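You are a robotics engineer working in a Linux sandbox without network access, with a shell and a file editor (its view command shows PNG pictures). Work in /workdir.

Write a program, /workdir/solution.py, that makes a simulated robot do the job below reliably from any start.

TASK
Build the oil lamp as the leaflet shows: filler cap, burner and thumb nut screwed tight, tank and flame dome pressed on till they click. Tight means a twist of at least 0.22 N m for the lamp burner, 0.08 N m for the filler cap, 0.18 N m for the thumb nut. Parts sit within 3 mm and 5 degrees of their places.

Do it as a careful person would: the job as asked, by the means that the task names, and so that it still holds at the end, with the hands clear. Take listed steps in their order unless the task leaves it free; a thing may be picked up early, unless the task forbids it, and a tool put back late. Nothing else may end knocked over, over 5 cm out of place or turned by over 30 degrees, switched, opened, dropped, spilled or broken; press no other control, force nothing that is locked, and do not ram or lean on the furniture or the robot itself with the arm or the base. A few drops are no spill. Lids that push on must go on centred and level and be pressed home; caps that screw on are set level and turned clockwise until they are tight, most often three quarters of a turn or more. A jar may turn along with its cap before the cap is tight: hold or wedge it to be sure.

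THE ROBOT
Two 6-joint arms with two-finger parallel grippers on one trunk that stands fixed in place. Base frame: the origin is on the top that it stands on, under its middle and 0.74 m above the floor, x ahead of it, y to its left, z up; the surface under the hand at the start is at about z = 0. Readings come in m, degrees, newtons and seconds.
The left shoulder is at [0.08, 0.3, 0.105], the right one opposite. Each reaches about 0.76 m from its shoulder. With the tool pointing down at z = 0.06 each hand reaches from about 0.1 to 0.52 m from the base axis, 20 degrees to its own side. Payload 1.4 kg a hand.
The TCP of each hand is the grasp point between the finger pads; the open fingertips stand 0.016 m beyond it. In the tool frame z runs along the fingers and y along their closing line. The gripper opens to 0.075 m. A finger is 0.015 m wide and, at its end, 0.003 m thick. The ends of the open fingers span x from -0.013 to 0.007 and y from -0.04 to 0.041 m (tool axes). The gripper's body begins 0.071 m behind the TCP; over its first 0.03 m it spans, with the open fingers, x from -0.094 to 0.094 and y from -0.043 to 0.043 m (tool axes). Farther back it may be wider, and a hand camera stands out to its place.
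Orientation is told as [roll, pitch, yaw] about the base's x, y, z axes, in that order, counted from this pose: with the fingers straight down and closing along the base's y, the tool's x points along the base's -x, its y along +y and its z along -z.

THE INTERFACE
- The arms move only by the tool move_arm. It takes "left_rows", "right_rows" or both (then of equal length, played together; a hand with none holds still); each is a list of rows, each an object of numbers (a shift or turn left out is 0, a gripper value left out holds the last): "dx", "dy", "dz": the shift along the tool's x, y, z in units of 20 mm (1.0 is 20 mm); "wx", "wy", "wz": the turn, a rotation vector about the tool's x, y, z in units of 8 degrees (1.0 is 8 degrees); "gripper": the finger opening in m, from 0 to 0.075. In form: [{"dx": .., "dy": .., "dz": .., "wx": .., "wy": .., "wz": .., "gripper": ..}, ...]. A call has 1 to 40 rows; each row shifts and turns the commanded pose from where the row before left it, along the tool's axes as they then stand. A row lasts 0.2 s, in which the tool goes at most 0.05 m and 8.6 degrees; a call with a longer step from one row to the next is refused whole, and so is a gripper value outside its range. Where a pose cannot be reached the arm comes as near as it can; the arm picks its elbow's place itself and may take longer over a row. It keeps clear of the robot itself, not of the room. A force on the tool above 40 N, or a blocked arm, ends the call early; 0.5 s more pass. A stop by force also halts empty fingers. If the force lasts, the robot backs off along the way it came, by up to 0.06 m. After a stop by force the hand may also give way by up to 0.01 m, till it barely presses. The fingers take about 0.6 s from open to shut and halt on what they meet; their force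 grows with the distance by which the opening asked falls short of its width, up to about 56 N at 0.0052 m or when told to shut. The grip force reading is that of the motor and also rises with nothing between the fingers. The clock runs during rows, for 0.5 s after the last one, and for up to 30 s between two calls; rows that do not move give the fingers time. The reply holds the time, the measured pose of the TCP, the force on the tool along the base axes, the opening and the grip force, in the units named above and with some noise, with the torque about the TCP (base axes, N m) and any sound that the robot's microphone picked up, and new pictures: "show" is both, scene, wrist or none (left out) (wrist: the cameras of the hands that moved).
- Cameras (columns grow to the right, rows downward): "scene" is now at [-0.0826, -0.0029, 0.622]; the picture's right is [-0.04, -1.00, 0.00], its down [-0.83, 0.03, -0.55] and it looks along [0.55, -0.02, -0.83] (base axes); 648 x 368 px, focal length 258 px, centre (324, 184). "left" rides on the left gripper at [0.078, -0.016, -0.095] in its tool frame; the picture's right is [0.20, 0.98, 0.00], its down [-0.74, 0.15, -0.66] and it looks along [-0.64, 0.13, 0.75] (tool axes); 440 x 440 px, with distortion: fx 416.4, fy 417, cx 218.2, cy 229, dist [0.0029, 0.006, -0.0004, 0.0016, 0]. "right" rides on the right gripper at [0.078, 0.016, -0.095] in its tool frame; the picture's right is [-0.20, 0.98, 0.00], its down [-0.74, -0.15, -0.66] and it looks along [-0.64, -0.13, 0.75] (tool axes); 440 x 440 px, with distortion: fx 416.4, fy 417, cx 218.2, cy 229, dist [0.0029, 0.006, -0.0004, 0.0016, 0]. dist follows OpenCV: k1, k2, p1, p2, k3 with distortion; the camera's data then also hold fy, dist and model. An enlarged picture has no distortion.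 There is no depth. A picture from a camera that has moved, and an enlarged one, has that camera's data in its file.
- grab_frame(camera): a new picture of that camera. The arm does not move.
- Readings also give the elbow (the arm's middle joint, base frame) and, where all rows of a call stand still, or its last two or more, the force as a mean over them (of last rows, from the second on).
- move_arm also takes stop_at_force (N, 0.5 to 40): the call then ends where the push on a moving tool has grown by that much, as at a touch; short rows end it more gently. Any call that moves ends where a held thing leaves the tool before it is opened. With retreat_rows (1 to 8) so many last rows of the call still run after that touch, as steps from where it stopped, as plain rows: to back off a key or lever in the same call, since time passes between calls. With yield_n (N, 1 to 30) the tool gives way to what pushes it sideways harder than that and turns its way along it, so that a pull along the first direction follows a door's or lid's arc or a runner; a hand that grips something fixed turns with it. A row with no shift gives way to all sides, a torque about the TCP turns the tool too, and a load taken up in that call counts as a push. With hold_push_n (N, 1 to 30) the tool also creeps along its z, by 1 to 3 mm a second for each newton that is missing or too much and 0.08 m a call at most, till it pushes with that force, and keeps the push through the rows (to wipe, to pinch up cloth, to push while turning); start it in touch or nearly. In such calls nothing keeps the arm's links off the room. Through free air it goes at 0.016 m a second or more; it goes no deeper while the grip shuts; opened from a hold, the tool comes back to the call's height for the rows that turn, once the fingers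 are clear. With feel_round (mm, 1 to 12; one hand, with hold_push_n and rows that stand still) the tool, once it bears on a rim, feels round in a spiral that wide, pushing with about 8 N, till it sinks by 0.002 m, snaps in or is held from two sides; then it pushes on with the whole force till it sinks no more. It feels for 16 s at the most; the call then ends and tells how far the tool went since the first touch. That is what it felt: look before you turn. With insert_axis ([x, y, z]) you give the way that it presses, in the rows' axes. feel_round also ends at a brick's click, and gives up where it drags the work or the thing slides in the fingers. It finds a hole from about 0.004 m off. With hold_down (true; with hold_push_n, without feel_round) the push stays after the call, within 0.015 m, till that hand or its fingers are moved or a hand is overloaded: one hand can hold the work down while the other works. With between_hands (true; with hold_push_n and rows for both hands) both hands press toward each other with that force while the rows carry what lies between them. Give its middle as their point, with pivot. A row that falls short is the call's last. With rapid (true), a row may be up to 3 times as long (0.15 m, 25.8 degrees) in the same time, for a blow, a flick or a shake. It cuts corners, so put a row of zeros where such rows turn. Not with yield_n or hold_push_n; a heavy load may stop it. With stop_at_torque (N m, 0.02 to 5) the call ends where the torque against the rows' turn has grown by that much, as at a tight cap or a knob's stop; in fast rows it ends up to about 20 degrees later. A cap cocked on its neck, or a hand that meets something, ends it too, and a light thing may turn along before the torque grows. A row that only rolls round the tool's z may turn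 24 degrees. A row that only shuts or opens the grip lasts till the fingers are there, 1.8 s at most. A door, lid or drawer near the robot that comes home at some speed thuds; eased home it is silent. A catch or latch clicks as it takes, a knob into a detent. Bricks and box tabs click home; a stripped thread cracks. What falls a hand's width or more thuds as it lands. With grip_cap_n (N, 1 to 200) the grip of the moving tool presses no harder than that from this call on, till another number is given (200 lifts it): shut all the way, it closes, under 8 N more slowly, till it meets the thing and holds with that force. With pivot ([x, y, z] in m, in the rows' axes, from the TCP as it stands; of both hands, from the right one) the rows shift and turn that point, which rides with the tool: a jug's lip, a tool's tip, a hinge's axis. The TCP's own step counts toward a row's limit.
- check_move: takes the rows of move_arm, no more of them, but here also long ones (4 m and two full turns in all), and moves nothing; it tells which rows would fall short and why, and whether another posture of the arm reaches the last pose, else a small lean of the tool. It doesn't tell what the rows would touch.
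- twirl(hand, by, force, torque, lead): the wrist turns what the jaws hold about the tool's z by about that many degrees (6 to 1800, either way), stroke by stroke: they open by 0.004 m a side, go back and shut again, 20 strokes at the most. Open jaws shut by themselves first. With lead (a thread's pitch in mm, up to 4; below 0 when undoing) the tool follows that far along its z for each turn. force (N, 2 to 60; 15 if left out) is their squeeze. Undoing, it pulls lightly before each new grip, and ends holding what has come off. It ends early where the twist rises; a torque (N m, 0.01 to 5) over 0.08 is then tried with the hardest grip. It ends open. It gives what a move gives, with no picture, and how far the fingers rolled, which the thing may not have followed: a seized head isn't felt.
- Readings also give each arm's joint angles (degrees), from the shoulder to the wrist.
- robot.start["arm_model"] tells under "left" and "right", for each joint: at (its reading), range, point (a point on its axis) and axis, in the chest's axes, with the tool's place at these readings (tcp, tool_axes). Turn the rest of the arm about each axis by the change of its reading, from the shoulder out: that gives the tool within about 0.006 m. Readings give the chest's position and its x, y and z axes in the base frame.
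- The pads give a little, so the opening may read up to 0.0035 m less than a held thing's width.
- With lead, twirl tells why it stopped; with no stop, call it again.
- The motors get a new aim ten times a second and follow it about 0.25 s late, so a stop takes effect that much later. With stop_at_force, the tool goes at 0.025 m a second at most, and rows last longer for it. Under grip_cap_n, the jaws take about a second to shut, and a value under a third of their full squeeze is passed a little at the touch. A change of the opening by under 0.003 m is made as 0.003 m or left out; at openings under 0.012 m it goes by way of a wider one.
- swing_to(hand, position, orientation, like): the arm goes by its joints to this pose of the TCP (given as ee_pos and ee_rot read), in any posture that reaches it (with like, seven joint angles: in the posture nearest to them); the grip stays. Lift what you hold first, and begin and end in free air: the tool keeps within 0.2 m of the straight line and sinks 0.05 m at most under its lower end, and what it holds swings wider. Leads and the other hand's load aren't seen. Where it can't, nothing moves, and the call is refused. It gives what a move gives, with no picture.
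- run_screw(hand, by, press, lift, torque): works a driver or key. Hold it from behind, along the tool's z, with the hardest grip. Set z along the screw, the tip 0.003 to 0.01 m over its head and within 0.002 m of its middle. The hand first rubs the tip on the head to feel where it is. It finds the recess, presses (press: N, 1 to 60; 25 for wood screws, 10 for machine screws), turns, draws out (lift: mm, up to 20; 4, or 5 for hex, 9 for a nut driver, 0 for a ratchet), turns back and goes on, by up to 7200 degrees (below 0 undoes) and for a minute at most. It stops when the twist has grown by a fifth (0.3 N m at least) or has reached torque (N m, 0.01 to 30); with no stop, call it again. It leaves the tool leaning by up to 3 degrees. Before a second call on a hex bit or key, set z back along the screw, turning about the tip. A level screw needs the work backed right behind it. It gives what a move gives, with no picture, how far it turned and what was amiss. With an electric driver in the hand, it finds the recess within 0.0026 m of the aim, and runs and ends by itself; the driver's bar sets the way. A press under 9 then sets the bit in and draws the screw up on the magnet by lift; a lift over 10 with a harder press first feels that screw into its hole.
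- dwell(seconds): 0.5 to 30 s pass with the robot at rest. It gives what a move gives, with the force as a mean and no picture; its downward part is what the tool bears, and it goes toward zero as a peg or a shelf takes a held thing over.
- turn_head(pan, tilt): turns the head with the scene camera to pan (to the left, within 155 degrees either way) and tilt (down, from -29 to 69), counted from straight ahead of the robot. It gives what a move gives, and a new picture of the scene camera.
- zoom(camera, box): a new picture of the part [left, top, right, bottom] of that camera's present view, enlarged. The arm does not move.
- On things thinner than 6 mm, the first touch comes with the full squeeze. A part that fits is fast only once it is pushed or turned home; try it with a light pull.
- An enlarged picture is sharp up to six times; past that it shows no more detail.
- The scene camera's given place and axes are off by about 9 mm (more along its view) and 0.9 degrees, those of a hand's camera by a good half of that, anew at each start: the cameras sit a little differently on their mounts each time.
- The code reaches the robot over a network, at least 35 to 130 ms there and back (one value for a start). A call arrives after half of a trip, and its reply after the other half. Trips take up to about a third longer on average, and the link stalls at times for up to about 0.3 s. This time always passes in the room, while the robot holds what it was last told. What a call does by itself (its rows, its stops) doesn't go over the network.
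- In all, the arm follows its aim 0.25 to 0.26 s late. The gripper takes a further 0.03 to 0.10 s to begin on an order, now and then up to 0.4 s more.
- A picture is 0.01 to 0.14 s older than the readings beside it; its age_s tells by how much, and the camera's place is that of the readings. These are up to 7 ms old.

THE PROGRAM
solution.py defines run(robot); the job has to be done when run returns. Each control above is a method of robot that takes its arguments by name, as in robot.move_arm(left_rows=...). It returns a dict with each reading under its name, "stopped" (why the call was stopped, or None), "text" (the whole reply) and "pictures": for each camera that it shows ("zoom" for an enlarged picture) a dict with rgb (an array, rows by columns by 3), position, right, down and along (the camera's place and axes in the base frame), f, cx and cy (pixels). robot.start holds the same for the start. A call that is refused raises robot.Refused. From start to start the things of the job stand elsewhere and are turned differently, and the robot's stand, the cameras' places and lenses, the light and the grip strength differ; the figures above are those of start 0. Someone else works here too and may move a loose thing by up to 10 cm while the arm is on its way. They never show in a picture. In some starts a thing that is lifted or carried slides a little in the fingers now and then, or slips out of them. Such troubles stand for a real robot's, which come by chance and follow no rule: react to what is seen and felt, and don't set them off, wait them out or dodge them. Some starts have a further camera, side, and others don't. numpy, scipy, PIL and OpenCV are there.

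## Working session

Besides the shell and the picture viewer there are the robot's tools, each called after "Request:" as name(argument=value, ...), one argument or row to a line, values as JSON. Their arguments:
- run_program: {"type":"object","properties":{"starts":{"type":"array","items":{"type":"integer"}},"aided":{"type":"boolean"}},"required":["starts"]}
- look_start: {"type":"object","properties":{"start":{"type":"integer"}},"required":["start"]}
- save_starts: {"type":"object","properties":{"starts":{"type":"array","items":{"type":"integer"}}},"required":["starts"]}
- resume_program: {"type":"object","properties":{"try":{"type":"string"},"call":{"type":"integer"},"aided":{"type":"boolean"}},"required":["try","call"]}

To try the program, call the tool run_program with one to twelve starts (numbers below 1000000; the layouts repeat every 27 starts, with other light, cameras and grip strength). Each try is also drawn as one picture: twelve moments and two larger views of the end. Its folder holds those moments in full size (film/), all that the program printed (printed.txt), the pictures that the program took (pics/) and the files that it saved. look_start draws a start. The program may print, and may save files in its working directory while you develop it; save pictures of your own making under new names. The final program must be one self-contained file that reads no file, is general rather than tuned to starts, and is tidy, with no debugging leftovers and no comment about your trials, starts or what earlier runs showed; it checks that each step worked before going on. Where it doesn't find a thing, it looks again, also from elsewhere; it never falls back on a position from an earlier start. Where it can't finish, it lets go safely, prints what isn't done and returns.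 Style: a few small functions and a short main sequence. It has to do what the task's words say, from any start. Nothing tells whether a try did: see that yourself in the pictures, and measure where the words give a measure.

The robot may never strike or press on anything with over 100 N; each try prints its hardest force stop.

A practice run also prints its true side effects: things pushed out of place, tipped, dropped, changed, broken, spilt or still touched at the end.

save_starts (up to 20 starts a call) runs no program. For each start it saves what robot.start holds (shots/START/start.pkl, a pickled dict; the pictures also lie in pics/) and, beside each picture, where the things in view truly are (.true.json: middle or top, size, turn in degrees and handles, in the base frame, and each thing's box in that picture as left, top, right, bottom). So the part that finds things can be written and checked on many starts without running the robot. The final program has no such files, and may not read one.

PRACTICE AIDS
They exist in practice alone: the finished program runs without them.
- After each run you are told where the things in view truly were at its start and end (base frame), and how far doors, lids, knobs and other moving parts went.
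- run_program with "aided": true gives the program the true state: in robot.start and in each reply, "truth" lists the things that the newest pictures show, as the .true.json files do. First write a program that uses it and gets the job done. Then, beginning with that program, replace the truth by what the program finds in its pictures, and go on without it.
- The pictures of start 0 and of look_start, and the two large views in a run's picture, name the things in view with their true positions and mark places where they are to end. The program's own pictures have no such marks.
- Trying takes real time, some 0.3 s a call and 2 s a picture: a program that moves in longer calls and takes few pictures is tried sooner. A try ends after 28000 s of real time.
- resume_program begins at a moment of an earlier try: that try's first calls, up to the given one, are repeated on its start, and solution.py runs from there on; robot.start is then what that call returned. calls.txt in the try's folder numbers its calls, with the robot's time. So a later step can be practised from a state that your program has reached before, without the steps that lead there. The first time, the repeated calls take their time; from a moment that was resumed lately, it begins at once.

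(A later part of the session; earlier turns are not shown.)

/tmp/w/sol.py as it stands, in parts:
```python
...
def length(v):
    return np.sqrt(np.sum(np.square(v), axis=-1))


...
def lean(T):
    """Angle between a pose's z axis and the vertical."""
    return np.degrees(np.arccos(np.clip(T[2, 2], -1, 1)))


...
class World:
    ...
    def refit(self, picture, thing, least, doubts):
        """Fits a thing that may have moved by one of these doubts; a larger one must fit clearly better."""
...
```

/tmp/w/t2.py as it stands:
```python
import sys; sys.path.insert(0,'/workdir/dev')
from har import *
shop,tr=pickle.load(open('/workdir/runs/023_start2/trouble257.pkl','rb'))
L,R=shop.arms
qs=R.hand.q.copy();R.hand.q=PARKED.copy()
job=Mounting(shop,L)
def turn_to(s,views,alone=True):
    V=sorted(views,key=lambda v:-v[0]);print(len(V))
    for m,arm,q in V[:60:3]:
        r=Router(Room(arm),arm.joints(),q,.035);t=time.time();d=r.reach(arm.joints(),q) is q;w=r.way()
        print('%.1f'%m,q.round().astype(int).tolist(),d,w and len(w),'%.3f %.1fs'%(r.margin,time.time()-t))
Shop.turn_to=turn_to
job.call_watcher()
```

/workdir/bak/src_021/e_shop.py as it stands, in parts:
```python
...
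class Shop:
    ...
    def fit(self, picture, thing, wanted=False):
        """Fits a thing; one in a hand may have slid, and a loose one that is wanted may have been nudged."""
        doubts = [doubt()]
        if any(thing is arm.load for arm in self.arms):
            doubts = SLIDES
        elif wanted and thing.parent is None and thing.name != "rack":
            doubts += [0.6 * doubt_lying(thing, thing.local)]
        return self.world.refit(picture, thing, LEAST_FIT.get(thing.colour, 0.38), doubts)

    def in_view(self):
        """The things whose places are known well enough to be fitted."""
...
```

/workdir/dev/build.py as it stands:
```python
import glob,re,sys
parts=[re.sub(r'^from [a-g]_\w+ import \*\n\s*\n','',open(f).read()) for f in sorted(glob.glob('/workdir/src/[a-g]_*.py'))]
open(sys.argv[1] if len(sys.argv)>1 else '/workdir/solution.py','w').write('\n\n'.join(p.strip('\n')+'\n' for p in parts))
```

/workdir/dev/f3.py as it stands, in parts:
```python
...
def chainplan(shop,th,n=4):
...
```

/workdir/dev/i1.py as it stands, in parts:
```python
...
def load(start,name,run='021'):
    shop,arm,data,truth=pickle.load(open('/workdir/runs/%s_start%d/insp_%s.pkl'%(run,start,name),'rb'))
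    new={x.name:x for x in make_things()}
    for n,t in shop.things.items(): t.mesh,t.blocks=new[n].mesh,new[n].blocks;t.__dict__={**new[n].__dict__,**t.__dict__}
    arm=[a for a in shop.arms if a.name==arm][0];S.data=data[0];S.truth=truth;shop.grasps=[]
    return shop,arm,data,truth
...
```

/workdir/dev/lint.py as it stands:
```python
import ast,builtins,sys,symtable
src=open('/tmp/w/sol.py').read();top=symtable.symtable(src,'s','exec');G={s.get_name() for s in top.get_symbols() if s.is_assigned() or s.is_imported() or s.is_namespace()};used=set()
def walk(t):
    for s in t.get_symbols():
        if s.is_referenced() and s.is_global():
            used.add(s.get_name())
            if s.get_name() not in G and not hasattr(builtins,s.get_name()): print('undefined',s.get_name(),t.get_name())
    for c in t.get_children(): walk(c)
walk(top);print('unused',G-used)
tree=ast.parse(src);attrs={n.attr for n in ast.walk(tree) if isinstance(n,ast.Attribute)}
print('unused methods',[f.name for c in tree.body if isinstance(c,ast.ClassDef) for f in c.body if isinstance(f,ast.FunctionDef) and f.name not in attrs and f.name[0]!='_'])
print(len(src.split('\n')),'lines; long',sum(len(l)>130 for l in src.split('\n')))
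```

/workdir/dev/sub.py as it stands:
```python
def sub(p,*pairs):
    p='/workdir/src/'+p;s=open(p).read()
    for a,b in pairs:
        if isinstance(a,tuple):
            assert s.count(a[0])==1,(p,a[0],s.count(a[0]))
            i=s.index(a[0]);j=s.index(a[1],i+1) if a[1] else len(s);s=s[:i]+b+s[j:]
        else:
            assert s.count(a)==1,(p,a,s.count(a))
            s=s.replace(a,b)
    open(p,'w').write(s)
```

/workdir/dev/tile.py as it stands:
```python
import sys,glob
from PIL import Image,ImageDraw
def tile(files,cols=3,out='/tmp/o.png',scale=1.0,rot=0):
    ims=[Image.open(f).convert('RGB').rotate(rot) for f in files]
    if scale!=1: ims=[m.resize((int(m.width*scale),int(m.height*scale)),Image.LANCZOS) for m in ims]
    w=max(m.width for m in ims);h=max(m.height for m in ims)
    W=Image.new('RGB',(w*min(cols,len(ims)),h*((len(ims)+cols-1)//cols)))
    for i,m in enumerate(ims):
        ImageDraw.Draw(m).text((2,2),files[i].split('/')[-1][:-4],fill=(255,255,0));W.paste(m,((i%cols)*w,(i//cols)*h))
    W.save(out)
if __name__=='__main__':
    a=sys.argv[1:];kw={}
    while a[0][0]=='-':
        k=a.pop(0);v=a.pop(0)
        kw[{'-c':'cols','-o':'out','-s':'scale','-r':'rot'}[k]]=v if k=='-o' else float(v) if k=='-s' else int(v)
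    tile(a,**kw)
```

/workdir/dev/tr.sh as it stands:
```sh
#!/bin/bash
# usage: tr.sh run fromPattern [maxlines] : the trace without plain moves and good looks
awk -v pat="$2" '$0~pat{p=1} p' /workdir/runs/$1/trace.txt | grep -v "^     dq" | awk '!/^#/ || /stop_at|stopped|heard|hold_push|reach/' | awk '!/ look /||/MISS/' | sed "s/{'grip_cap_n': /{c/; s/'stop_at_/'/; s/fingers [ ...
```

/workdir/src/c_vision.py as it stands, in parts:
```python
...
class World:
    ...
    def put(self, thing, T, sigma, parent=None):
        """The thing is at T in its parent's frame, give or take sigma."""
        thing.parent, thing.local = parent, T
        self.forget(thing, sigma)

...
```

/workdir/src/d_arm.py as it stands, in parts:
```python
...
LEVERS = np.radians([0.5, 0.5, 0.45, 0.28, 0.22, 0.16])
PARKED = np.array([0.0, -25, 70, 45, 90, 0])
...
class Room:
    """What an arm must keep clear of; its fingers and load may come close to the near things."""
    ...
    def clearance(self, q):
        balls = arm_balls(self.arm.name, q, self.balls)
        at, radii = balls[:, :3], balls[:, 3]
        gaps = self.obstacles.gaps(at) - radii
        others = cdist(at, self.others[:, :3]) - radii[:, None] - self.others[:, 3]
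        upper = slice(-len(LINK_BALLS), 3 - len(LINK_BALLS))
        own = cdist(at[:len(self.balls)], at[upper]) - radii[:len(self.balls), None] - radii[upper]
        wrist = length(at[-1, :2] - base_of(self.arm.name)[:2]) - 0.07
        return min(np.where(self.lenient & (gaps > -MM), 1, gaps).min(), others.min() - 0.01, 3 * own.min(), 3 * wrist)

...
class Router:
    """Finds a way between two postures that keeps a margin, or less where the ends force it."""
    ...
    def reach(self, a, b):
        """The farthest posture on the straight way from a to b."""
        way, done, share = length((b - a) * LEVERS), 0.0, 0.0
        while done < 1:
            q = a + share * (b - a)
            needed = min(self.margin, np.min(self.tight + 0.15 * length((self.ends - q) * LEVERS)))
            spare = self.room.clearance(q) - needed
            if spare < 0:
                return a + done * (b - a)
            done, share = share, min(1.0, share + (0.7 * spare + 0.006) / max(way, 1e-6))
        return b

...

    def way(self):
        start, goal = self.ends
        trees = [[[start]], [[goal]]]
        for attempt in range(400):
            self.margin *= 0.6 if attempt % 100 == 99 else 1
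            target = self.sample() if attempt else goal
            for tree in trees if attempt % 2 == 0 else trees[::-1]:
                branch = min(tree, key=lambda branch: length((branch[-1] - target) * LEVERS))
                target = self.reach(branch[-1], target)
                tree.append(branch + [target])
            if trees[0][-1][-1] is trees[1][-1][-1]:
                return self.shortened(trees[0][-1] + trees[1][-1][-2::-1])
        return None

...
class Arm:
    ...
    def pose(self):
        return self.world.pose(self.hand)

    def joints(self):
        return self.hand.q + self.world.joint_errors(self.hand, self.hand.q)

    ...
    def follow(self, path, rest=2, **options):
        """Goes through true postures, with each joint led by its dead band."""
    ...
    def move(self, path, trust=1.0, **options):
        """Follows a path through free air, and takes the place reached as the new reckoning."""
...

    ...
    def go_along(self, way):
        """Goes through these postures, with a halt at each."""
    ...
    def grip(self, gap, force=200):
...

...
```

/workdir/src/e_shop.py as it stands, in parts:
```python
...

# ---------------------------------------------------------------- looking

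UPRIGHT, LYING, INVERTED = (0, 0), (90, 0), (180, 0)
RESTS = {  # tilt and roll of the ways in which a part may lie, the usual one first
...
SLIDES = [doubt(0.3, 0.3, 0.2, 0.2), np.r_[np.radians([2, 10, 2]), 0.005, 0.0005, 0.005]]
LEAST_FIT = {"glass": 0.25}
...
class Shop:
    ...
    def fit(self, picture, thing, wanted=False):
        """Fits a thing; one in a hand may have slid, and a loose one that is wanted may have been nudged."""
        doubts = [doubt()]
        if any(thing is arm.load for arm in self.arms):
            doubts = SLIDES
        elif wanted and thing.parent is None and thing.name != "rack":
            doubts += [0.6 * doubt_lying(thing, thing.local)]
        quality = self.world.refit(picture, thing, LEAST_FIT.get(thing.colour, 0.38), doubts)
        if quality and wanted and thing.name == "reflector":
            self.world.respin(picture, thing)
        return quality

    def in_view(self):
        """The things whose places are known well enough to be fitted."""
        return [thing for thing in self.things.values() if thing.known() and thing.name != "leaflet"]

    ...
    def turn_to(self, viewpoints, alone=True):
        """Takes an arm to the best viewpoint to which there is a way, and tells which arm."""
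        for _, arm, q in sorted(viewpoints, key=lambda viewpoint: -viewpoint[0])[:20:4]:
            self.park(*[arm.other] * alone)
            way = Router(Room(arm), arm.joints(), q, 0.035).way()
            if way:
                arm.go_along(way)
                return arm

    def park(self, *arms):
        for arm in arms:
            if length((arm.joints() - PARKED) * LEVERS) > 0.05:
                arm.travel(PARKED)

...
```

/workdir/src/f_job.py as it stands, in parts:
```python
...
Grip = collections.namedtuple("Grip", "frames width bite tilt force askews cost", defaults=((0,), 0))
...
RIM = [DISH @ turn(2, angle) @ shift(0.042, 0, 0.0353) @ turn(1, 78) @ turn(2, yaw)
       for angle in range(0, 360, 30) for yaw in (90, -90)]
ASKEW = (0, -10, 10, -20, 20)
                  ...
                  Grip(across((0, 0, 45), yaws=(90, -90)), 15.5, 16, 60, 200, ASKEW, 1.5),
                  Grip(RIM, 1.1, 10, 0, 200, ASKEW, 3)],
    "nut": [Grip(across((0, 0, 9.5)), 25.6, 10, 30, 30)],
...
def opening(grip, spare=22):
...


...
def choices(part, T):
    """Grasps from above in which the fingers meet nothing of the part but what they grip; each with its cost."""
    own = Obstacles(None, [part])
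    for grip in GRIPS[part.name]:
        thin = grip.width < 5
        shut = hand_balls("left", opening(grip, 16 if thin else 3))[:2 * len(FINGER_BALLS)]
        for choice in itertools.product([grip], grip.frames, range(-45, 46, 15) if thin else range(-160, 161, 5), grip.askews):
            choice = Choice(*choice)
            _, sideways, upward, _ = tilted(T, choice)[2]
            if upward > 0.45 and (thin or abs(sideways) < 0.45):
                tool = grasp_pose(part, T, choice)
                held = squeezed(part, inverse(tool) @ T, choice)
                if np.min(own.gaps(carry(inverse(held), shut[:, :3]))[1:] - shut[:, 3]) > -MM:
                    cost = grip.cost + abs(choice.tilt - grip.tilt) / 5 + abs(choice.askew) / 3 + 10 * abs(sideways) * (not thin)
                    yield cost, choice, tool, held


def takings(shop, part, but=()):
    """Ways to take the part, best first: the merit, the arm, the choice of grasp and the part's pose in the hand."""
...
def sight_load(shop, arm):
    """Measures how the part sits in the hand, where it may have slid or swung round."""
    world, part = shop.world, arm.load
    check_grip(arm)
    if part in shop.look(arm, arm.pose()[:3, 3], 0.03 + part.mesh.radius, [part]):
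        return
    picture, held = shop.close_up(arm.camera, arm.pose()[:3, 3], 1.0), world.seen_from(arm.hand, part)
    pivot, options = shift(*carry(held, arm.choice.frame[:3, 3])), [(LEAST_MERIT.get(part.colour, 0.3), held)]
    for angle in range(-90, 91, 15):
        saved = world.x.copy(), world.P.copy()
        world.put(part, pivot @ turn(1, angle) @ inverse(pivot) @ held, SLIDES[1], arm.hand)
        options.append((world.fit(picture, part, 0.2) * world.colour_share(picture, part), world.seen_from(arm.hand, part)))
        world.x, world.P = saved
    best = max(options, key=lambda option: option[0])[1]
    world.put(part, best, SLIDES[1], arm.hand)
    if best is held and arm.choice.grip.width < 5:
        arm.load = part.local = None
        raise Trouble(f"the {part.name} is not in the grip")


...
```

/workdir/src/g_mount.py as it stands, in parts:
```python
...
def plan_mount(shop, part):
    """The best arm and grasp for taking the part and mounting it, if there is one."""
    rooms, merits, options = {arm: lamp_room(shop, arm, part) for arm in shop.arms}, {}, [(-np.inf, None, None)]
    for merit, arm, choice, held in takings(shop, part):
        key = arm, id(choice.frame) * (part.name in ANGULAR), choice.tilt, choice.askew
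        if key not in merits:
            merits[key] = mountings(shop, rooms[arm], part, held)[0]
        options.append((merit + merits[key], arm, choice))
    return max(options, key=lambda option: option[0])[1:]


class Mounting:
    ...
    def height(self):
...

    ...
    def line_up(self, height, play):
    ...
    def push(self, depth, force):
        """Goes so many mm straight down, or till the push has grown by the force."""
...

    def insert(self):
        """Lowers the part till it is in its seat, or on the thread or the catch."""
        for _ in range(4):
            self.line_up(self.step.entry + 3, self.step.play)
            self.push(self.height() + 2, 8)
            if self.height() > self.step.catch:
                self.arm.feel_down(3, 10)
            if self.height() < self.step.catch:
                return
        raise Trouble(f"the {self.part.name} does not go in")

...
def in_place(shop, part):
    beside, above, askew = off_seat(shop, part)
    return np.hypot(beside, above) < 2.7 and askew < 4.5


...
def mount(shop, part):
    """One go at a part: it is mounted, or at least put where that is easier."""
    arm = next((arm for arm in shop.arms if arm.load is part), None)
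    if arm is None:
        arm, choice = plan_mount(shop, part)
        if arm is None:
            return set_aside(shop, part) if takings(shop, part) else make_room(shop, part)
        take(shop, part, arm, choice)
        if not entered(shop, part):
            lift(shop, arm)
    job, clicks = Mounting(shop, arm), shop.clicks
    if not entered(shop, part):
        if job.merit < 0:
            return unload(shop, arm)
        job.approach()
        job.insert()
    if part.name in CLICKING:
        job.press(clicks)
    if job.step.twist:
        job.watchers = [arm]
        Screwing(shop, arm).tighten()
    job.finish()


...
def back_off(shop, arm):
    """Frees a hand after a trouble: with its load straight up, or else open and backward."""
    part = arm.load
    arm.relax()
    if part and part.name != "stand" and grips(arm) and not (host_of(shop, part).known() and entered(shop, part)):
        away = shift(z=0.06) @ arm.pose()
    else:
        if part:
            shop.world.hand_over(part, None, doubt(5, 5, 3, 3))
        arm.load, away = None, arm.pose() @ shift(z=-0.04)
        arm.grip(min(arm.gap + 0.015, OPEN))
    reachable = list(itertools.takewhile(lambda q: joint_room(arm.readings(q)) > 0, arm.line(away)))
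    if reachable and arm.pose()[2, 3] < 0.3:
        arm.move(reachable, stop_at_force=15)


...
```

```bash
cd /workdir; cp -r src bak/src_023; python3 - <<'E'
import sys; sys.path.insert(0,'dev')
from sub import sub
sub('d_arm.py',
 ("others.min() - 0.01,","others.min() - 0.018,"),
 ("way, done, share = length((b - a) * LEVERS), 0.0, 0.0","way, done, share = np.abs(b - a) @ LEVERS, 0.0, 0.0"),
 ("(0.7 * spare + 0.006)","(spare + 0.008)"),
 ("    def way(self):\n","    def way(self, attempts=400):\n"),
 ("for attempt in range(400):\n            self.margin *= 0.6 if attempt % 100 == 99 else 1","for attempt in range(attempts):\n            self.margin *= 0.6 if attempt % 100 == 99 else 1"))
sub('e_shop.py',
 (("        quality = self.world.refit(picture, thing, LEAST_FIT","    def in_view"),"        return self.world.refit(picture, thing, LEAST_FIT.get(thing.colour, 0.38), doubts)\n\n"),
 (("        for _, arm, q in sorted(viewpoints","    def park"),
'''        failed = []
        for _, arm, q in sorted(viewpoints, key=lambda viewpoint: -viewpoint[0]):
            if len(failed) < 8 and all(length((q - other) * LEVERS) > 0.15 for other in failed):
                self.park(*[arm.other] * alone)
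                way = Router(Room(arm), arm.joints(), q, 0.03).way(80)
                if way:
                    arm.go_along(way)
                    return arm
                failed.append(q)

'''))
sub('f_job.py',
 ("Grip(RIM, 1.1, 10, 0, 200, ASKEW, 3)","Grip(RIM, 5.8, 10, 0, 200, ASKEW, 3)"),
 ("thin = grip.width < 5\n","thin = grip.frames is RIM\n"),
 ("opening(grip, 16 if thin else 3)","opening(grip, 12 if thin else 3)"),
 (("    best = max(options, key=lambda option: option[0])[1]\n","\n\n# ------"),"    world.put(part, max(options, key=lambda option: option[0])[1], SLIDES[1], arm.hand)\n"))
sub('g_mount.py',
 ("        key = arm, id(choice.frame)","        if choice.grip.frames is RIM:\n            continue\n        key = arm, id(choice.frame)"),
 ("        if job.merit < 0:","        if job.merit < 0 or arm.choice.grip.frames is RIM:"),
 (("        for _ in range(4):\n            self.line_up(self.step.entry","            if self.height() > self.step.catch"),
'''        for attempt in range(6):
            under_way = attempt % 3 and self.height() < self.step.entry - 8
            if not under_way:
                self.line_up(self.step.entry + 3, self.step.play)
            self.push(self.height() + 2, 14 if under_way else 8)
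'''),
 ("    return np.hypot(beside, above) < 2.7 and askew < 4.5","    return beside < (5 if part.name == \"wick\" else 3.2) and abs(above) < 2.5 and askew < 4.5"),
 ("    if reachable and arm.pose()[2, 3] < 0.3:\n        arm.move(reachable, stop_at_force=15)","    if reachable and arm.pose()[2, 3] < 0.3:\n        arm.follow(reachable, stop_at_force=15)"),
 )
E
sed -n '/^def sight_load/,/^# ---/p' src/f_job.py | tail -8; cd /tmp/w; cat > t3.py <<'E'
import sys; sys.path.insert(0,'/workdir/dev')
from f3 import *
import glob
for f in [sorted(glob.glob('/workdir/runs/023_start0/trouble*.pkl'))[k] for k in (1,-1)]+[sorted(glob.glob('/workdir/runs/023_start4/trouble*.pkl'))[-1]]:
    shop,tr=pickle.load(open(f,'rb'));th=shop.things['reflector']
    for a in shop.arms: a.hand.q=PARKED.copy();a.load=None
    X=shop.world.pose(th);print(f[-25:],X[:3,3]*1e3,'lean %.0f roll %.0f'%(lean(X),np.degrees(np.arcsin(X[2,0]))),{k:tr['tin reflector'][k] for k in('centre','yaw','tilt')});W=takings(shop,th)
    print(' sleeve',sum(w[2].grip.frames is not RIM for w in W),'rim',sum(w[2].grip.frames is RIM for w in W),chainplan(shop,th))
E
OMP_NUM_THREADS=1 python3 t3.py
```

```text
        saved = world.x.copy(), world.P.copy()
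        world.put(part, pivot @ turn(1, angle) @ inverse(pivot) @ held, SLIDES[1], arm.hand)
        options.append((world.fit(picture, part, 0.2) * world.colour_share(picture, part), world.seen_from(arm.hand, part)))
        world.x, world.P = saved
    world.put(part, max(options, key=lambda option: option[0])[1], SLIDES[1], arm.hand)


# ---------------------------------------------------------------- the stand's place
023_start0/trouble549.pkl [360.5 393.4  16. ] lean 44 roll -8 {'centre': [0.372, 0.408, 0.022], 'yaw': 142.0, 'tilt': 45}
 sleeve 136 rim 79 ['lay [287. 548.] L52 r0 l w6 f4 t15 a0 (2s)', 'MOUNT l w16 f0 t60 a0']
023_start0/trouble845.pkl [347.4 408.8   8.1] lean 52 roll -3 {'centre': [0.362, 0.418, 0.017], 'yaw': 136.0, 'tilt': 51}
 sleeve 88 rim 62 ['lay [287. 548.] L52 r0 l w6 f6 t45 a0 (2s)', 'MOUNT l w16 f0 t60 a0']
023_start4/trouble927.pkl [348.8  40.8  47.5] lean 90 roll 1 {'centre': [0.346, 0.047, 0.033], 'yaw': -138.0, 'tilt': 90}
 sleeve 0 rim 0 ['NO TAKING']
```

```bash
cd /workdir; python3 - <<'E'
import sys; sys.path.insert(0,'dev')
from sub import sub
sub('f_job.py',("Grip(RIM, 5.8, 10, 0, 200, ASKEW, 3)","Grip(RIM, 5.8, 10, 0, 200, ASKEW, 9)"))
E
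cd /tmp/w; OMP_NUM_THREADS=1 python3 t3.py | grep sleeve; sed -i 's/^Shop.turn_to=turn_to/Arm.go_along=lambda s,w:print(w)/' t2.py; OMP_NUM_THREADS=1 python3 t2.py; cd /workdir; python3 dev/build.py /tmp/w/sol.py; python3 dev/lint.py
```

```text
 sleeve 136 rim 79 ['lay [287. 548.] L52 r0 l w6 f4 t15 a0 (2s)', 'MOUNT l w16 f0 t60 a0']
 sleeve 88 rim 62 ['lay [284. 542.] L52 r0 l w6 f4 t0 a0 (2s)', 'MOUNT l w16 f0 t60 a0']
 sleeve 0 rim 0 ['NO TAKING']
[array([  2. , -25.6,  70. ,  43. ,  90.2,   4.1]), array([  4. , -31.7, 134.4,  80.9,  40.1, -94.6])]
unused {'run'}
unused methods ['spread']
2094 lines; long 1
```

Request:
run_program(
  starts=[3,6,7,8,9,10],
  aided=true,
)

```text
start 3: the program ran to its end; ended at 1503 s after 780 calls; force stops 1, the hardest at 40 N; side effects: none; picture: runs/024_start3/film.png
truly, at the start (base frame, m): lamp stand middle [0.357, 0.254, 0.106], turned 114.0 degrees; cork washer middle [0.404, 0.442, 0.016], turned -88.0 degrees; chimney collar middle [0.267, -0.03, 0.01], turned -67.0 degrees; glass chimney middle [0.442, -0.1, 0.08], turned 166.0 degrees; oil tank middle [0.146, 0.455, 0.033], turned 170.0 degrees; lamp burner middle [0.336, 0.101, 0.022], turned 170.0 degrees; flame dome middle [0.304, -0.109, 0.02], turned 120.0 degrees; filler cap middle [0.383, 0.001, 0.008], turned -126.0 degrees; thumb nut middle [0.231, -0.185, 0.007], turned -46.0 degrees; leaflet middle [0.612, 0.079, 0.133], turned -89.0 degrees
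truly, at the end (base frame, m): lamp stand middle [0.272, -0.01, 0.106], turned -81.0 degrees; cork washer middle [0.24, 0.001, 0.062], turned -138.0 degrees; lamp wick middle [0.405, 0.495, 0.06], turned -90.0 degrees; chimney collar middle [0.367, -0.222, 0.01], turned -23.0 degrees; glass chimney middle [0.368, 0.203, 0.08], turned -137.0 degrees; tin reflector middle [0.5, 0.645, 0.016], turned -97.0 degrees; oil tank middle [0.241, -0.015, 0.043], turned -82.0 degrees; lamp burner middle [0.239, 0.001, 0.09], turned 130.0 degrees; flame dome middle [0.342, -0.15, 0.02], turned -122.0 degrees; filler cap middle [0.248, -0.06, 0.068], turned -22.0 degrees; thumb nut middle [0.231, -0.185, 0.007], turned -46.0 degrees

start 6: the program ran to its end; ended at 837 s after 475 calls; force stops 1, the hardest at 42 N; side effects: none; picture: runs/024_start6/film.png
truly, at the start (base frame, m): lamp stand middle [0.182, 0.107, 0.106], turned -86.0 degrees; cork washer middle [0.405, 0.325, 0.02], turned -90.0 degrees; lamp wick middle [0.405, 0.395, 0.06], turned -90.0 degrees; chimney collar middle [0.347, 0.017, 0.01], turned -15.0 degrees; glass chimney middle [0.438, -0.222, 0.08], turned 28.0 degrees; tin reflector middle [0.524, 0.393, 0.016], turned -160.0 degrees; oil tank middle [0.503, 0.204, 0.033], turned -168.0 degrees; lamp burner middle [0.327, 0.223, 0.022], turned 27.0 degrees; flame dome middle [0.198, -0.127, 0.02], turned 7.0 degrees; filler cap middle [0.309, -0.243, 0.008], turned 117.0 degrees; thumb nut middle [0.164, -0.223, 0.007], turned -83.0 degrees; leaflet middle [0.634, -0.122, 0.133], turned -93.0 degrees
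truly, at the end (base frame, m): lamp stand middle [0.216, 0.584, 0.106], turned 57.0 degrees; cork washer middle [0.405, 0.325, 0.02], turned -90.0 degrees; lamp wick middle [0.405, 0.395, 0.06], turned -90.0 degrees; chimney collar middle [0.347, 0.017, 0.01], turned -15.0 degrees; glass chimney middle [0.438, -0.222, 0.08], turned 28.0 degrees; tin reflector middle [0.524, 0.393, 0.016], turned -160.0 degrees; oil tank middle [0.242, 0.568, 0.043], turned 57.0 degrees; lamp burner middle [0.327, 0.223, 0.022], turned 27.0 degrees; flame dome middle [0.198, -0.127, 0.02], turned 7.0 degrees; filler cap middle [0.309, -0.243, 0.008], turned 117.0 degrees; thumb nut middle [0.164, -0.223, 0.007], turned -83.0 degrees

start 7: the program ran to its end; ended at 1541 s after 833 calls; force stops 0; side effects: none; picture: runs/024_start7/film.png
truly, at the start (base frame, m): lamp stand middle [0.366, 0.074, 0.106], turned 170.0 degrees; cork washer middle [0.355, 0.275, 0.02], turned -90.0 degrees; lamp wick middle [0.355, 0.345, 0.06], turned -90.0 degrees; chimney collar middle [0.215, 0.218, 0.01], turned -74.0 degrees; glass chimney middle [0.099, -0.121, 0.08], turned -25.0 degrees; tin reflector middle [0.268, 0.476, 0.016], turned -54.0 degrees; oil tank middle [0.486, 0.259, 0.033], turned 169.0 degrees; lamp burner middle [0.343, -0.069, 0.022], turned -53.0 degrees; flame dome middle [0.423, -0.163, 0.02], turned 17.0 degrees; filler cap middle [0.381, -0.217, 0.008], turned 90.0 degrees; thumb nut middle [0.114, -0.227, 0.007], turned -85.0 degrees; leaflet middle [0.603, -0.075, 0.133], turned -88.0 degrees
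truly, at the end (base frame, m): lamp stand middle [0.272, 0.083, 0.106], turned -101.0 degrees; cork washer middle [0.246, 0.105, 0.062], turned -126.0 degrees; lamp wick middle [0.246, 0.105, 0.066], turned 169.0 degrees; chimney collar middle [0.244, 0.106, 0.092], turned -55.0 degrees; glass chimney middle [0.099, -0.121, 0.08], turned -25.0 degrees; tin reflector middle [0.321, 0.09, 0.147], turned -101.0 degrees; oil tank middle [0.242, 0.09, 0.043], turned -101.0 degrees; flame dome middle [0.245, 0.105, 0.108], turned 77.0 degrees; filler cap middle [0.233, 0.044, 0.068], turned 129.0 degrees; thumb nut middle [0.114, -0.227, 0.007], turned -85.0 degrees

start 8: the program ran to its end; ended at 2054 s after 1140 calls; force stops 0; side effects: none; picture: runs/024_start8/film.png
truly, at the start (base frame, m): lamp stand middle [0.178, 0.035, 0.106], turned 122.0 degrees; cork washer middle [0.406, 0.238, 0.016], turned -93.0 degrees; lamp wick middle [0.405, 0.295, 0.06], turned -90.0 degrees; chimney collar middle [0.226, -0.341, 0.01], turned -90.0 degrees; glass chimney middle [0.429, -0.244, 0.08], turned 27.0 degrees; tin reflector middle [0.416, 0.441, 0.016], turned 118.0 degrees; oil tank middle [0.441, 0.1, 0.033], turned -5.0 degrees; lamp burner middle [0.191, -0.425, 0.022], turned 18.0 degrees; flame dome middle [0.318, -0.138, 0.02], turned 118.0 degrees; filler cap middle [0.244, -0.136, 0.008], turned -32.0 degrees; thumb nut middle [0.411, 0.005, 0.007], turned -159.0 degrees; leaflet middle [0.644, -0.204, 0.133], turned -84.0 degrees
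truly, at the end (base frame, m): lamp stand middle [0.216, 0.002, 0.106], turned -128.0 degrees; cork washer middle [0.202, 0.032, 0.062], turned -50.0 degrees; lamp wick middle [0.2, 0.034, 0.066], turned 167.0 degrees; chimney collar middle [0.201, 0.033, 0.092], turned 36.0 degrees; glass chimney middle [0.199, 0.032, 0.166], turned 65.0 degrees; tin reflector middle [0.263, -0.013, 0.147], turned -128.0 degrees; oil tank middle [0.191, 0.021, 0.043], turned -127.0 degrees; lamp burner middle [0.201, 0.033, 0.086], turned 45.0 degrees; flame dome middle [0.201, 0.033, 0.108], turned 91.0 degrees; filler cap middle [0.164, -0.016, 0.068], turned -114.0 degrees; thumb nut middle [0.274, -0.023, 0.207], turned 171.0 degrees

start 9: the program ran to its end; ended at 1800 s after 986 calls; force stops 0; side effects: none; picture: runs/024_start9/film.png
truly, at the start (base frame, m): lamp stand middle [0.366, -0.075, 0.106], turned -14.0 degrees; cork washer middle [0.405, 0.125, 0.02], turned -90.0 degrees; lamp wick middle [0.405, 0.195, 0.06], turned -90.0 degrees; chimney collar middle [0.458, -0.291, 0.01], turned 162.0 degrees; glass chimney middle [0.308, -0.503, 0.08], turned -62.0 degrees; tin reflector middle [0.505, 0.277, 0.016], turned 25.0 degrees; oil tank middle [0.176, 0.184, 0.033], turned 54.0 degrees; lamp burner middle [0.33, -0.253, 0.022], turned -115.0 degrees; flame dome middle [0.227, 0.026, 0.02], turned 42.0 degrees; filler cap middle [0.263, -0.257, 0.008], turned 126.0 degrees; thumb nut middle [0.514, 0.006, 0.007], turned -101.0 degrees; leaflet middle [0.637, -0.271, 0.133], turned -88.0 degrees
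truly, at the end (base frame, m): lamp stand middle [0.255, -0.015, 0.106], turned -117.0 degrees; cork washer middle [0.234, 0.014, 0.062], turned 92.0 degrees; chimney collar middle [0.234, 0.012, 0.092], turned -135.0 degrees; glass chimney middle [0.233, 0.011, 0.166], turned -5.0 degrees; tin reflector middle [0.304, -0.021, 0.147], turned -117.0 degrees; oil tank middle [0.228, -0.001, 0.043], turned -117.0 degrees; lamp burner middle [0.235, 0.013, 0.086], turned 138.0 degrees; flame dome middle [0.235, 0.013, 0.108], turned 26.0 degrees; filler cap middle [0.207, -0.042, 0.068], turned 162.0 degrees; thumb nut middle [0.317, -0.028, 0.207], turned -74.0 degrees

start 10: the program ran to its end; ended at 3077 s after 1545 calls; force stops 0; side effects: lamp chimney is still touched; picture: runs/024_start10/film.png
truly, at the start (base frame, m): lamp stand middle [0.37, 0.08, 0.106], turned -35.0 degrees; cork washer middle [0.598, 0.239, 0.01], turned -135.0 degrees; lamp wick middle [0.636, 0.276, 0.06], turned -135.0 degrees; chimney collar middle [0.171, -0.249, 0.01], turned -129.0 degrees; glass chimney middle [0.244, -0.055, 0.08], turned 23.0 degrees; tin reflector middle [0.584, 0.363, 0.016], turned -96.0 degrees; oil tank middle [0.395, 0.302, 0.033], turned 1.0 degrees; lamp burner middle [0.057, 0.074, 0.022], turned 63.0 degrees; flame dome middle [0.216, -0.176, 0.02], turned -121.0 degrees; filler cap middle [0.126, 0.022, 0.008], turned 145.0 degrees; thumb nut middle [0.174, 0.123, 0.007], turned -175.0 degrees; leaflet middle [0.452, -0.225, 0.133], turned -135.0 degrees
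truly, at the end (base frame, m): lamp stand middle [0.283, -0.026, 0.106], turned -118.0 degrees; cork washer middle [0.262, 0.003, 0.062], turned 71.0 degrees; lamp wick middle [0.264, 0.003, 0.066], turned -173.0 degrees; chimney collar middle [0.261, 0.001, 0.099], turned -101.0 degrees; glass chimney middle [0.257, 0.004, 0.173], turned -11.0 degrees; tin reflector middle [0.331, -0.034, 0.147], turned -118.0 degrees; oil tank middle [0.255, -0.012, 0.043], turned -118.0 degrees; lamp burner middle [0.263, 0.002, 0.086], turned 116.0 degrees; flame dome middle [0.255, 0.006, 0.217], turned -161.0 degrees; filler cap middle [0.234, -0.052, 0.068], turned 101.0 degrees; thumb nut middle [0.344, -0.04, 0.207], turned 128.0 degrees; leaflet middle [0.452, -0.225, 0.133], turned -135.0 degrees
```

```bash
cd /workdir; cat > dev/sum.sh <<'E'
#!/bin/bash
# summary of a batch
for d in /workdir/runs/$1_start*; do echo "--- ${d##*/}: $(grep '^== built' $d/trace.txt | awk '{printf "%s%s %s ", $3, ($4=="True"?"":"(NO)"), $5}')"; grep '^!!\|^== final\|^back\|Error' $d/trace.txt | uniq -c | cut -c5-200; done
E
chmod +x dev/sum.sh; dev/sum.sh 024
```

```text
--- 024_start10: tank t253 cap t422 washer t651 burner t855 wick t1274 collar t1360 dome t1466 reflector t1630 nut t2008 chimney(NO) t3060 
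  1 !! washer: the left arm was stopped: stopped in row 17 (left hand): the held thing left the tool; the commanded pose is now the measured one
  3 !! washer: no way to take the washer
  1 !! washer: the washer is not where it was
  1 !! wick: the wick does not go in
  1 !! wick: the wick has shifted in the grip
  1 !! wick: no way to take the wick
  1 !! chimney: the chimney is not in its place
  2 !! chimney: the chimney is not where it was
  1 !! chimney: no way to take the chimney
  1 !! chimney: the chimney is not where it was
  2 !! chimney: the chimney is not to be seen
  2 !! chimney: a pose is out of reach
  3 !! chimney: no free way for the left arm
  2 !! no free way for the left arm
  1 !! not done: chimney
  1 == final tank 0.7/0.4/0.3 cap 0.2/0.8/1.0 washer 1.2/0.2/0.4 burner 0.4/0.4/0.1 wick 2.3/-0.1/1.1 collar 1.0/0.5/0.3 dome 0.4/0.1/0.1 reflector 0.9/1.3/2.2 nut 0.3/1.0/1.4
--- 024_start3: tank t310 cap t501 washer t560 burner(NO) t1490 
  1 !! burner: the burner is off its thread
  1 !! burner: the burner is not where it was
  1 !! burner: the right arm was stopped: stopped in row 6 (right hand): the held thing left the tool; the commanded pose is now the measured one
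  1 !! burner: the tank is not where it was
  1 !! burner: the right arm was stopped: stopped in row 2 (right hand): the force on the tool changed by as much as was asked; the commanded pose now lies on the row's line, as far along as the t
  2 !! burner: the stand is not where it was
  1 !! burner: the right arm was stopped: stopped in row 3 (right hand): the force on the tool changed by as much as was asked; the commanded pose now lies on the row's line, as far along as the t
  1 !! burner: the stand is not where it was
  1 !! not done: burner, wick, collar, dome, reflector, nut, chimney
  1 == final 
--- 024_start6: tank t342 cap(NO) t823 
  2 !! tank: the lamp is not where it was
 11 !! cap: the tank is not where it was
  1 !! cap: the left hand has no proper grip
  1 !! not done: cap, washer, burner, wick, collar, dome, reflector, nut, chimney
  1 == final tank 11.4/-8.4/2.1
--- 024_start7: tank t220 cap t376 washer t436 burner t778 wick t838 collar t920 dome t1043 reflector t1128 nut(NO) t1522 
  1 !! burner: the burner is off its thread
  1 !! burner: the right arm was stopped: stopped in row 6 (right hand): the held thing left the tool; the commanded pose is now the measured one
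 12 !! nut: no way to take the nut
  1 !! not done: nut, chimney
  1 == final tank 1.1/0.4/0.6 cap 0.0/0.7/0.5 washer 1.3/0.3/0.4 burner 0.5/0.6/0.2 wick 1.4/-0.2/0.5 collar 1.0/0.2/0.3 dome 0.3/-0.1/0.4 reflector 0.1/0.4/1.4
--- 024_start8: tank t221 cap t397 washer t513 burner t829 wick t1220 collar t1295 dome t1425 reflector t1571 nut t1960 chimney t2031 
  1 !! tank: the stand is not where it was
  1 !! washer: the left arm was stopped: stopped in row 7 (left hand): the held thing left the tool; the commanded pose is now the measured one
  1 !! burner: the burner does not get tight
  1 !! wick: the wick is not in its place
  1 !! wick: the left hand has no proper grip
  2 !! wick: the right hand has no proper grip
  1 !! wick: the left hand has no proper grip
  1 !! dome: the dome is not where it was
  1 !! the lamp is built
  1 == final tank 0.7/0.3/0.4 cap 0.3/0.7/0.2 washer 0.9/0.2/0.4 burner 0.3/0.5/0.4 wick 2.0/-0.1/0.8 collar 1.2/0.3/0.3 dome 0.3/-0.2/1.0 reflector 0.7/0.8/2.0 nut 1.4/1.8/1.2 chimney 2.1/0.4/1.1
--- 024_start9: tank t262 cap t434 washer t712 burner t998 wick t1060 collar t1160 dome t1238 reflector t1335 nut t1714 chimney t1776 
  1 !! washer: the left arm was stopped: stopped in row 8 (left hand): the held thing left the tool; the commanded pose is now the measured one
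  1 !! washer: the right hand has no proper grip
  1 !! washer: the left hand has no proper grip
  1 !! the lamp is built
  1 == final tank 0.7/0.6/0.7 cap 0.1/0.6/0.2 washer 1.4/0.3/0.3 burner 0.4/0.4/0.5 wick 0.2/-0.0/0.6 collar 0.4/0.6/0.5 dome 0.5/0.1/1.0 reflector 1.0/0.8/2.2 nut 0.2/0.7/0.4 chimney 1.9/-0.3/0.3
```

```bash
cd /workdir; dev/tr.sh 024_start6 "calib" 60 210 | grep -v calib | sed 's/ M \[[^]]*\]//'
```

```text
leaflet [623,-107,137]; stand [5,2,-1]; tank [3,12,0]; rack [403,410,49]; cap [15,4,-1]; washer [-1,10,0]; burner [2,7,0]; wick [2,14,0] L7; collar [7,6,0]; dome [11,2,0]; nut [13,1,0]; chimney [15,8,0]; reflec
 #50 bearings left camera True stand 0.61/0.2, cap 0.49/0.1, collar 0.44/0.2, dome 0.76/0.2, nut 0.58/0.1, chimney 0.39/0.1
> slide_on (real 152s)
> take stand left w66 f0 t0 a0 (real 153s)
#57 t140 L n4 {'force': 15} F [0. 0.2 1. ] g75.1/0 
> let_go left (real 173s)
 #69 bearings left camera False tank 0.71/3.2
> mount tank (real 181s)
> take tank right w58 f1 t50 a20 (real 181s)
#78 t184 R n4 {'force': 15} F [-3.5 -4.1 -0.5] g75.1/0 
 #88 look R: tank 0.88/0.1 MISS stand
 #89 look L: tank 0.71/4.4, dome 0.55/2.3 MISS stand
!! tank: the lamp is not where it was
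> recover (real 222s)
#92 t214 L n7 {'force': 15} F [-0.7 -0.6 -1.1] g75.1/0 
#94 t218 R n8 {'force': 15} F [ 0.1 0.3 -2.6] g58.1/54 
 #108 bearings scene True stand 0.66/0.1, tank 0.97/0.1, rack 0.71/0.2, cap 0.64/0.1, washer 0.61/0.2, burner 0.59/0.1, wick 0.79/0.2, collar 0.64/0.1, dome 0.75/0.1, nut 0.69/0.1, chimney 0.61/0.1, reflector 0
 survey leaflet [622,-105,137]; stand [3,3,0]; tank [18,6,2] L37; rack [402,411,49]; cap [15,5,-1]; washer [-2,11,-1]; burner [1,8,0]; wick [1,15,0] L6; collar [6,8,0]; dome [11,3,0]; nut [13,1,0]; chimney [15,
> mount tank (real 268s)
 #115 look R: tank 0.84/0.1 MISS stand
 #116 look L: tank 0.72/3.1 MISS stand
!! tank: the lamp is not where it was
> recover (real 290s)
#119 t270 L n7 {'force': 15} F [ 0.1 -0.2 -0.8] g75.1/0 
#121 t274 R n8 {'force': 15} F [ 0.1 0.1 -2.5] g57.8/53 
 #135 bearings scene True stand 0.66/0.1, tank 0.97/0.0, rack 0.72/0.1, cap 0.64/0.1, washer 0.64/0.1, burner 0.58/0.0, wick 0.81/0.1, collar 0.64/0.0, dome 0.75/0.1, nut 0.69/0.1, chimney 0.61/0.1, reflector 0
 survey leaflet [622,-105,137]; stand [3,3,0]; tank [19,6,2] L37; rack [402,411,49]; cap [15,5,-1]; washer [-2,11,-1]; burner [1,8,0]; wick [1,15,0] L6; collar [6,8,-1]; dome [10,3,0]; nut [13,1,0]; chimney [15
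> mount tank (real 338s)
 #142 look R: tank 0.85/2.8 MISS stand
 < watch rel [ 2.1 -1.1 35.8] lean 1.2 yaw 0.7
#144 t323 R n3 {'force': 12} F [-0.2 -0.1 0. ] g57.8/53 
 #145 look R: tank 0.83/0.4 MISS stand
 < watch rel [ 1.5 -0.6 30.1] lean 0.2 yaw 0.1
 #149 look R: tank 0.82/0.4 MISS stand
 < watch rel [ 0.4 -0.1 29.2] lean 0.1 yaw -0.2
#151 t329 R n4 {'force': 12} F [-0.1 0.2 -0.3] g57.8/52 
 #152 look R: tank 0.85/0.2 MISS stand
 < watch rel [-0.6 0.5 17.3] lean 0.3 yaw -0.4
#154 t332 R n7 {'force': 8} F [-1.3 -3.9 1.7] g57.8/52 stopped in row 6: 
 < push 19.3 8 rel [-1.4 0.2 2.5] lean 0.6 yaw -0.3
#155 t334 R n5 {'force': 36} F [ -6. -17.7 20.9] g57.8/52 
 < push 10 36 rel [-1.5 0.7 -0.1] lean 1.0 yaw -0.4
#157 t337 R n6 {'force': 36} F [-11.1 -23.6 27.7] g57.8/52 heard: snap | | stopped in row 6: the force on the tool passed its limit at 42 N (the readings are from after the stop)
 < push 15 36 rel [-1.9 0.8 0.1] lean 1.6 yaw -0.3
> let_go right stand (real 384s)
 < finish rel [-0.8 0.6 0.7] lean 0.4 yaw -0.2
== built tank True t342 real 388 cpu 65
 #168 bearings left camera True stand 0.56/0.0, tank 0.72/0.1, cap 0.46/0.1, collar 0.47/0.1, dome 0.87/0.2, nut 0.54/0.1, chimney 0.45/0.1
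> set_aside tank (real 402s)
> take tank left w58 f0 t0 a0 (real 402s)
#175 t374 L n4 {'force': 15} F [0.1 0.3 1. ] g75.1/0 
> lay_down left (real 418s)
#188 t403 L n8 {'force': 8} F [ 3.8 -4.5 -2.7] g57.8/55 | stopped in row 4: 
> let_go left (real 449s)
 #192 look L: fingers 0.86/0.0 MISS tank
 find tank False 2.3s
!! cap: the tank is not where it was
> recover (real 455s)
```

View /workdir/runs/024_start6/film.png

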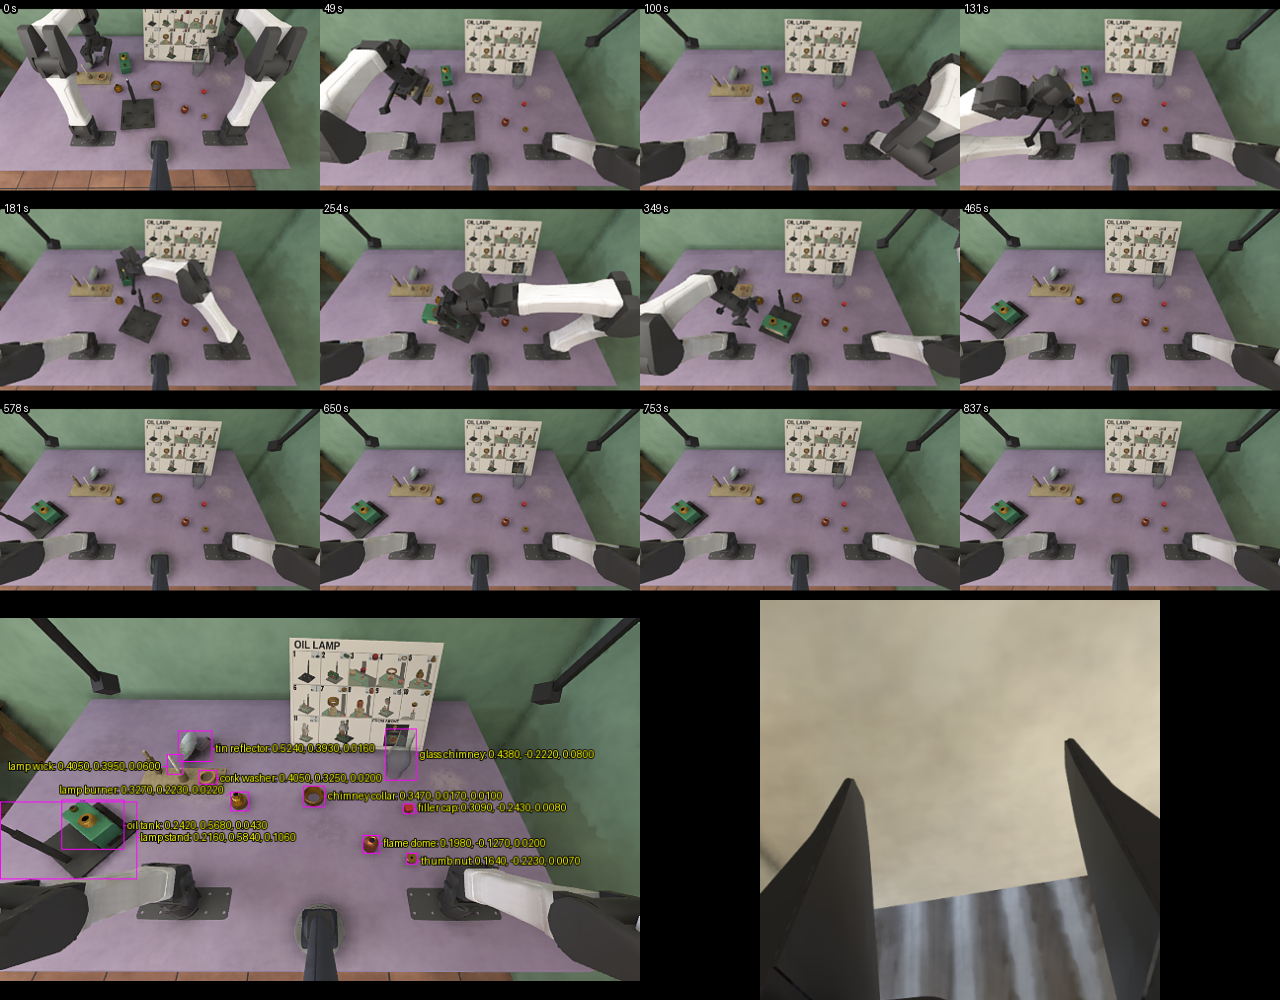

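```bash
cd /workdir/runs/024_start6; python3 ../../dev/tile.py -c 4 -s 0.6 -o /tmp/w/t.jpg v088.jpg v089.jpg v116.jpg v143.jpg; grep "#143 \|#146 \|#153 \|#16[0-9] " trace.txt | cut -c1-150 | head; dev=../../dev; $dev/tr.sh 024_start3 "built washer" 40 200 | sed 's/ M \[[^]]*\]//'
```

```text
  #143 look L: fingers 0.66/0.0, stand 0.40/1.5, tank 0.70/3.4 
  #146 look L: fingers 0.66/0.0, stand 0.47/0.5, tank 0.71/1.3 
  #153 look L: fingers 0.67/0.0, stand 0.48/0.2, tank 0.71/1.1 
#160 t340  R n1 {'grip_cap_n': 200} p [179.2  97.7  38.8] F [ 0.6  2.8 -0.9] M [0.03, -0.01, -0.02] g69.7/0 
#161 t342  R n6  p [167.7  69.1  58.1] F [ 0.8  1.8 -0.1] M [0.04, -0.04, 0.04] g69.7/0 
  #162 look R: fingers 0.85/0.1, stand 0.69/2.0, tank 0.73/1.3, wick 0.61/0.4, reflector 0.59/0.8 
  #163 look L: fingers 0.73/0.0, stand 0.48/0.3, tank 0.57/1.1, dome 0.56/0.7 
#164 t349  R n29  p [ 375.  -225.2  487.7] F [-0.2  0.2 -1.1] M [0.04, -0.04, 0.01] g69.7/0 
#165 t352  R n8  p [ 336.6 -307.4  507.8] F [-0.1 -0.5 -1.5] M [-0.02, -0.06, 0.02] g69.7/0 
#166 t356  L n18  p [222.5 140.5 250.3] F [-0.1  0.8 -1.9] M [0.03, 0.02, -0.03] g75.1/0 
== built washer True t560 real 575 cpu 82
 #294 bearings left camera True stand 0.74/0.1, burner 0.60/0.1, dome 0.94/0.1, chimney 0.45/0.1
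> mount burner (real 584s)
> take burner left w44 f23 t15 a0 (real 587s)
#301 t587 L n4 {'force': 15} F [-0.5 -0.6 0.9] g66.1/0 
 < watch rel [-0.2 0.4 37.9] lean 0.2 yaw 44.6
#315 t614 L n3 {'force': 12} F [-0.5 -0.4 0.5] g43.0/30 
 < watch rel [ 0.6 0.5 27.2] lean 0.4 yaw 44.2
#318 t616 L n4 {'force': 12} F [ 0.7 -2. 0. ] g43.0/30 
 < watch rel [-1.5 0.5 16.3] lean 0.3 yaw 44.2
 < watch rel [-0.2 0.7 16. ] lean 0.6 yaw 43.4
#328 t625 L n7 {'force': 8} F [-0.8 0.8 -1.1] g43.0/29 | stopped in row 4: 
 < push 18.0 8 rel [-1.8 -0.6 9.8] lean 0.8 yaw 43.5
#329 t643 L n2 {'hold_push_n': 10, 'feel_round': 3, 'insert_axis': [0.255, -0.015, 0.967]} F [ 1.4 -3.6 7.3] g43.5/31 the left tool went since the first touch: [0.0003, -0.0003, -0
#333 t657 L n19 {'torque': 0.33} F [ 3.8 -5.4 18.2] g42.2/30 
 < stroke (4.0, 0.33) (False, 63) level 0.24 off 0.0 0.6 0.0 true z 90.0 yaw 23
 < regrip () None level 4.95 off 0.2 4.9 0.3 true z 91.0 yaw 173
#344 t679 L n28 {'torque': 0.33} F [-4. 4.8 -0.5] g42.8/30 
 < stroke (6.0, 0.33) (False, 155) level 4.09 off 0.2 4.9 0.3 true z 90.0 yaw 21
 #348 look L: dome 0.80/6.0, chimney 0.59/0.7 MISS tank burner
!! burner: the burner is off its thread
> recover (real 741s)
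#351 t691 L n6 {'force': 15} F [ 0.3 -0.1 -1.2] g70.6/0 
 #365 bearings scene True rack 0.62/0.1, wick 0.56/0.1, collar 0.58/0.3, dome 0.69/0.2, nut 0.78/0.3, chimney 0.48/0.2, reflector 0.78/0.1
 find stand True 2.6s
 survey leaflet [606,85,132]; stand [8,-1,0]; rack [417,502,49]; burner [7,-1,3]; wick [12,2,16]; collar [7,-3,0]; dome [7,-2,-1]; nut [7,-2,0]; chimney [9,-2,0]; reflector [11,2,0] L51
 #368 bearings right camera True stand 0.64/0.0, tank 0.78/0.1, rack 0.64/0.1, cap 0.59/0.1, washer 0.44/0.1, burner 0.66/0.0, reflector 0.41/0.2
 find burner True 2.4s
 #368 review gone [] burner [10,154,-75] L115
> mount burner (real 778s)
> set_aside burner (real 779s)
> take burner left w44 f6 t80 a0 (real 780s)
 #374 look L: fingers 0.85/0.0 MISS burner
 find burner False 0.1s
!! burner: the burner is not where it was
> recover (real 796s)
#378 t741 L n7 {'force': 15} F [-0.7 -1.3 -0.5] g74.5/0 
 #392 bearings scene True stand 0.69/0.1, tank 0.40/0.1, rack 0.60/0.1, cap 0.74/0.0, washer 0.47/0.1, wick 0.54/0.1, collar 0.63/0.1, dome 0.70/0.1, nut 0.77/0.1, chimney 0.55/0.1, reflector 0.78/0.1
 find burner False 2.0s
 survey leaflet [606,85,132]; stand [8,0,0]; rack [417,502,49]; burner ?; wick [13,2,16]; collar [7,-3,0]; dome [7,-2,-1]; nut [7,-2,0]; chimney [9,-2,0]; reflector [12,1,0] L51
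```

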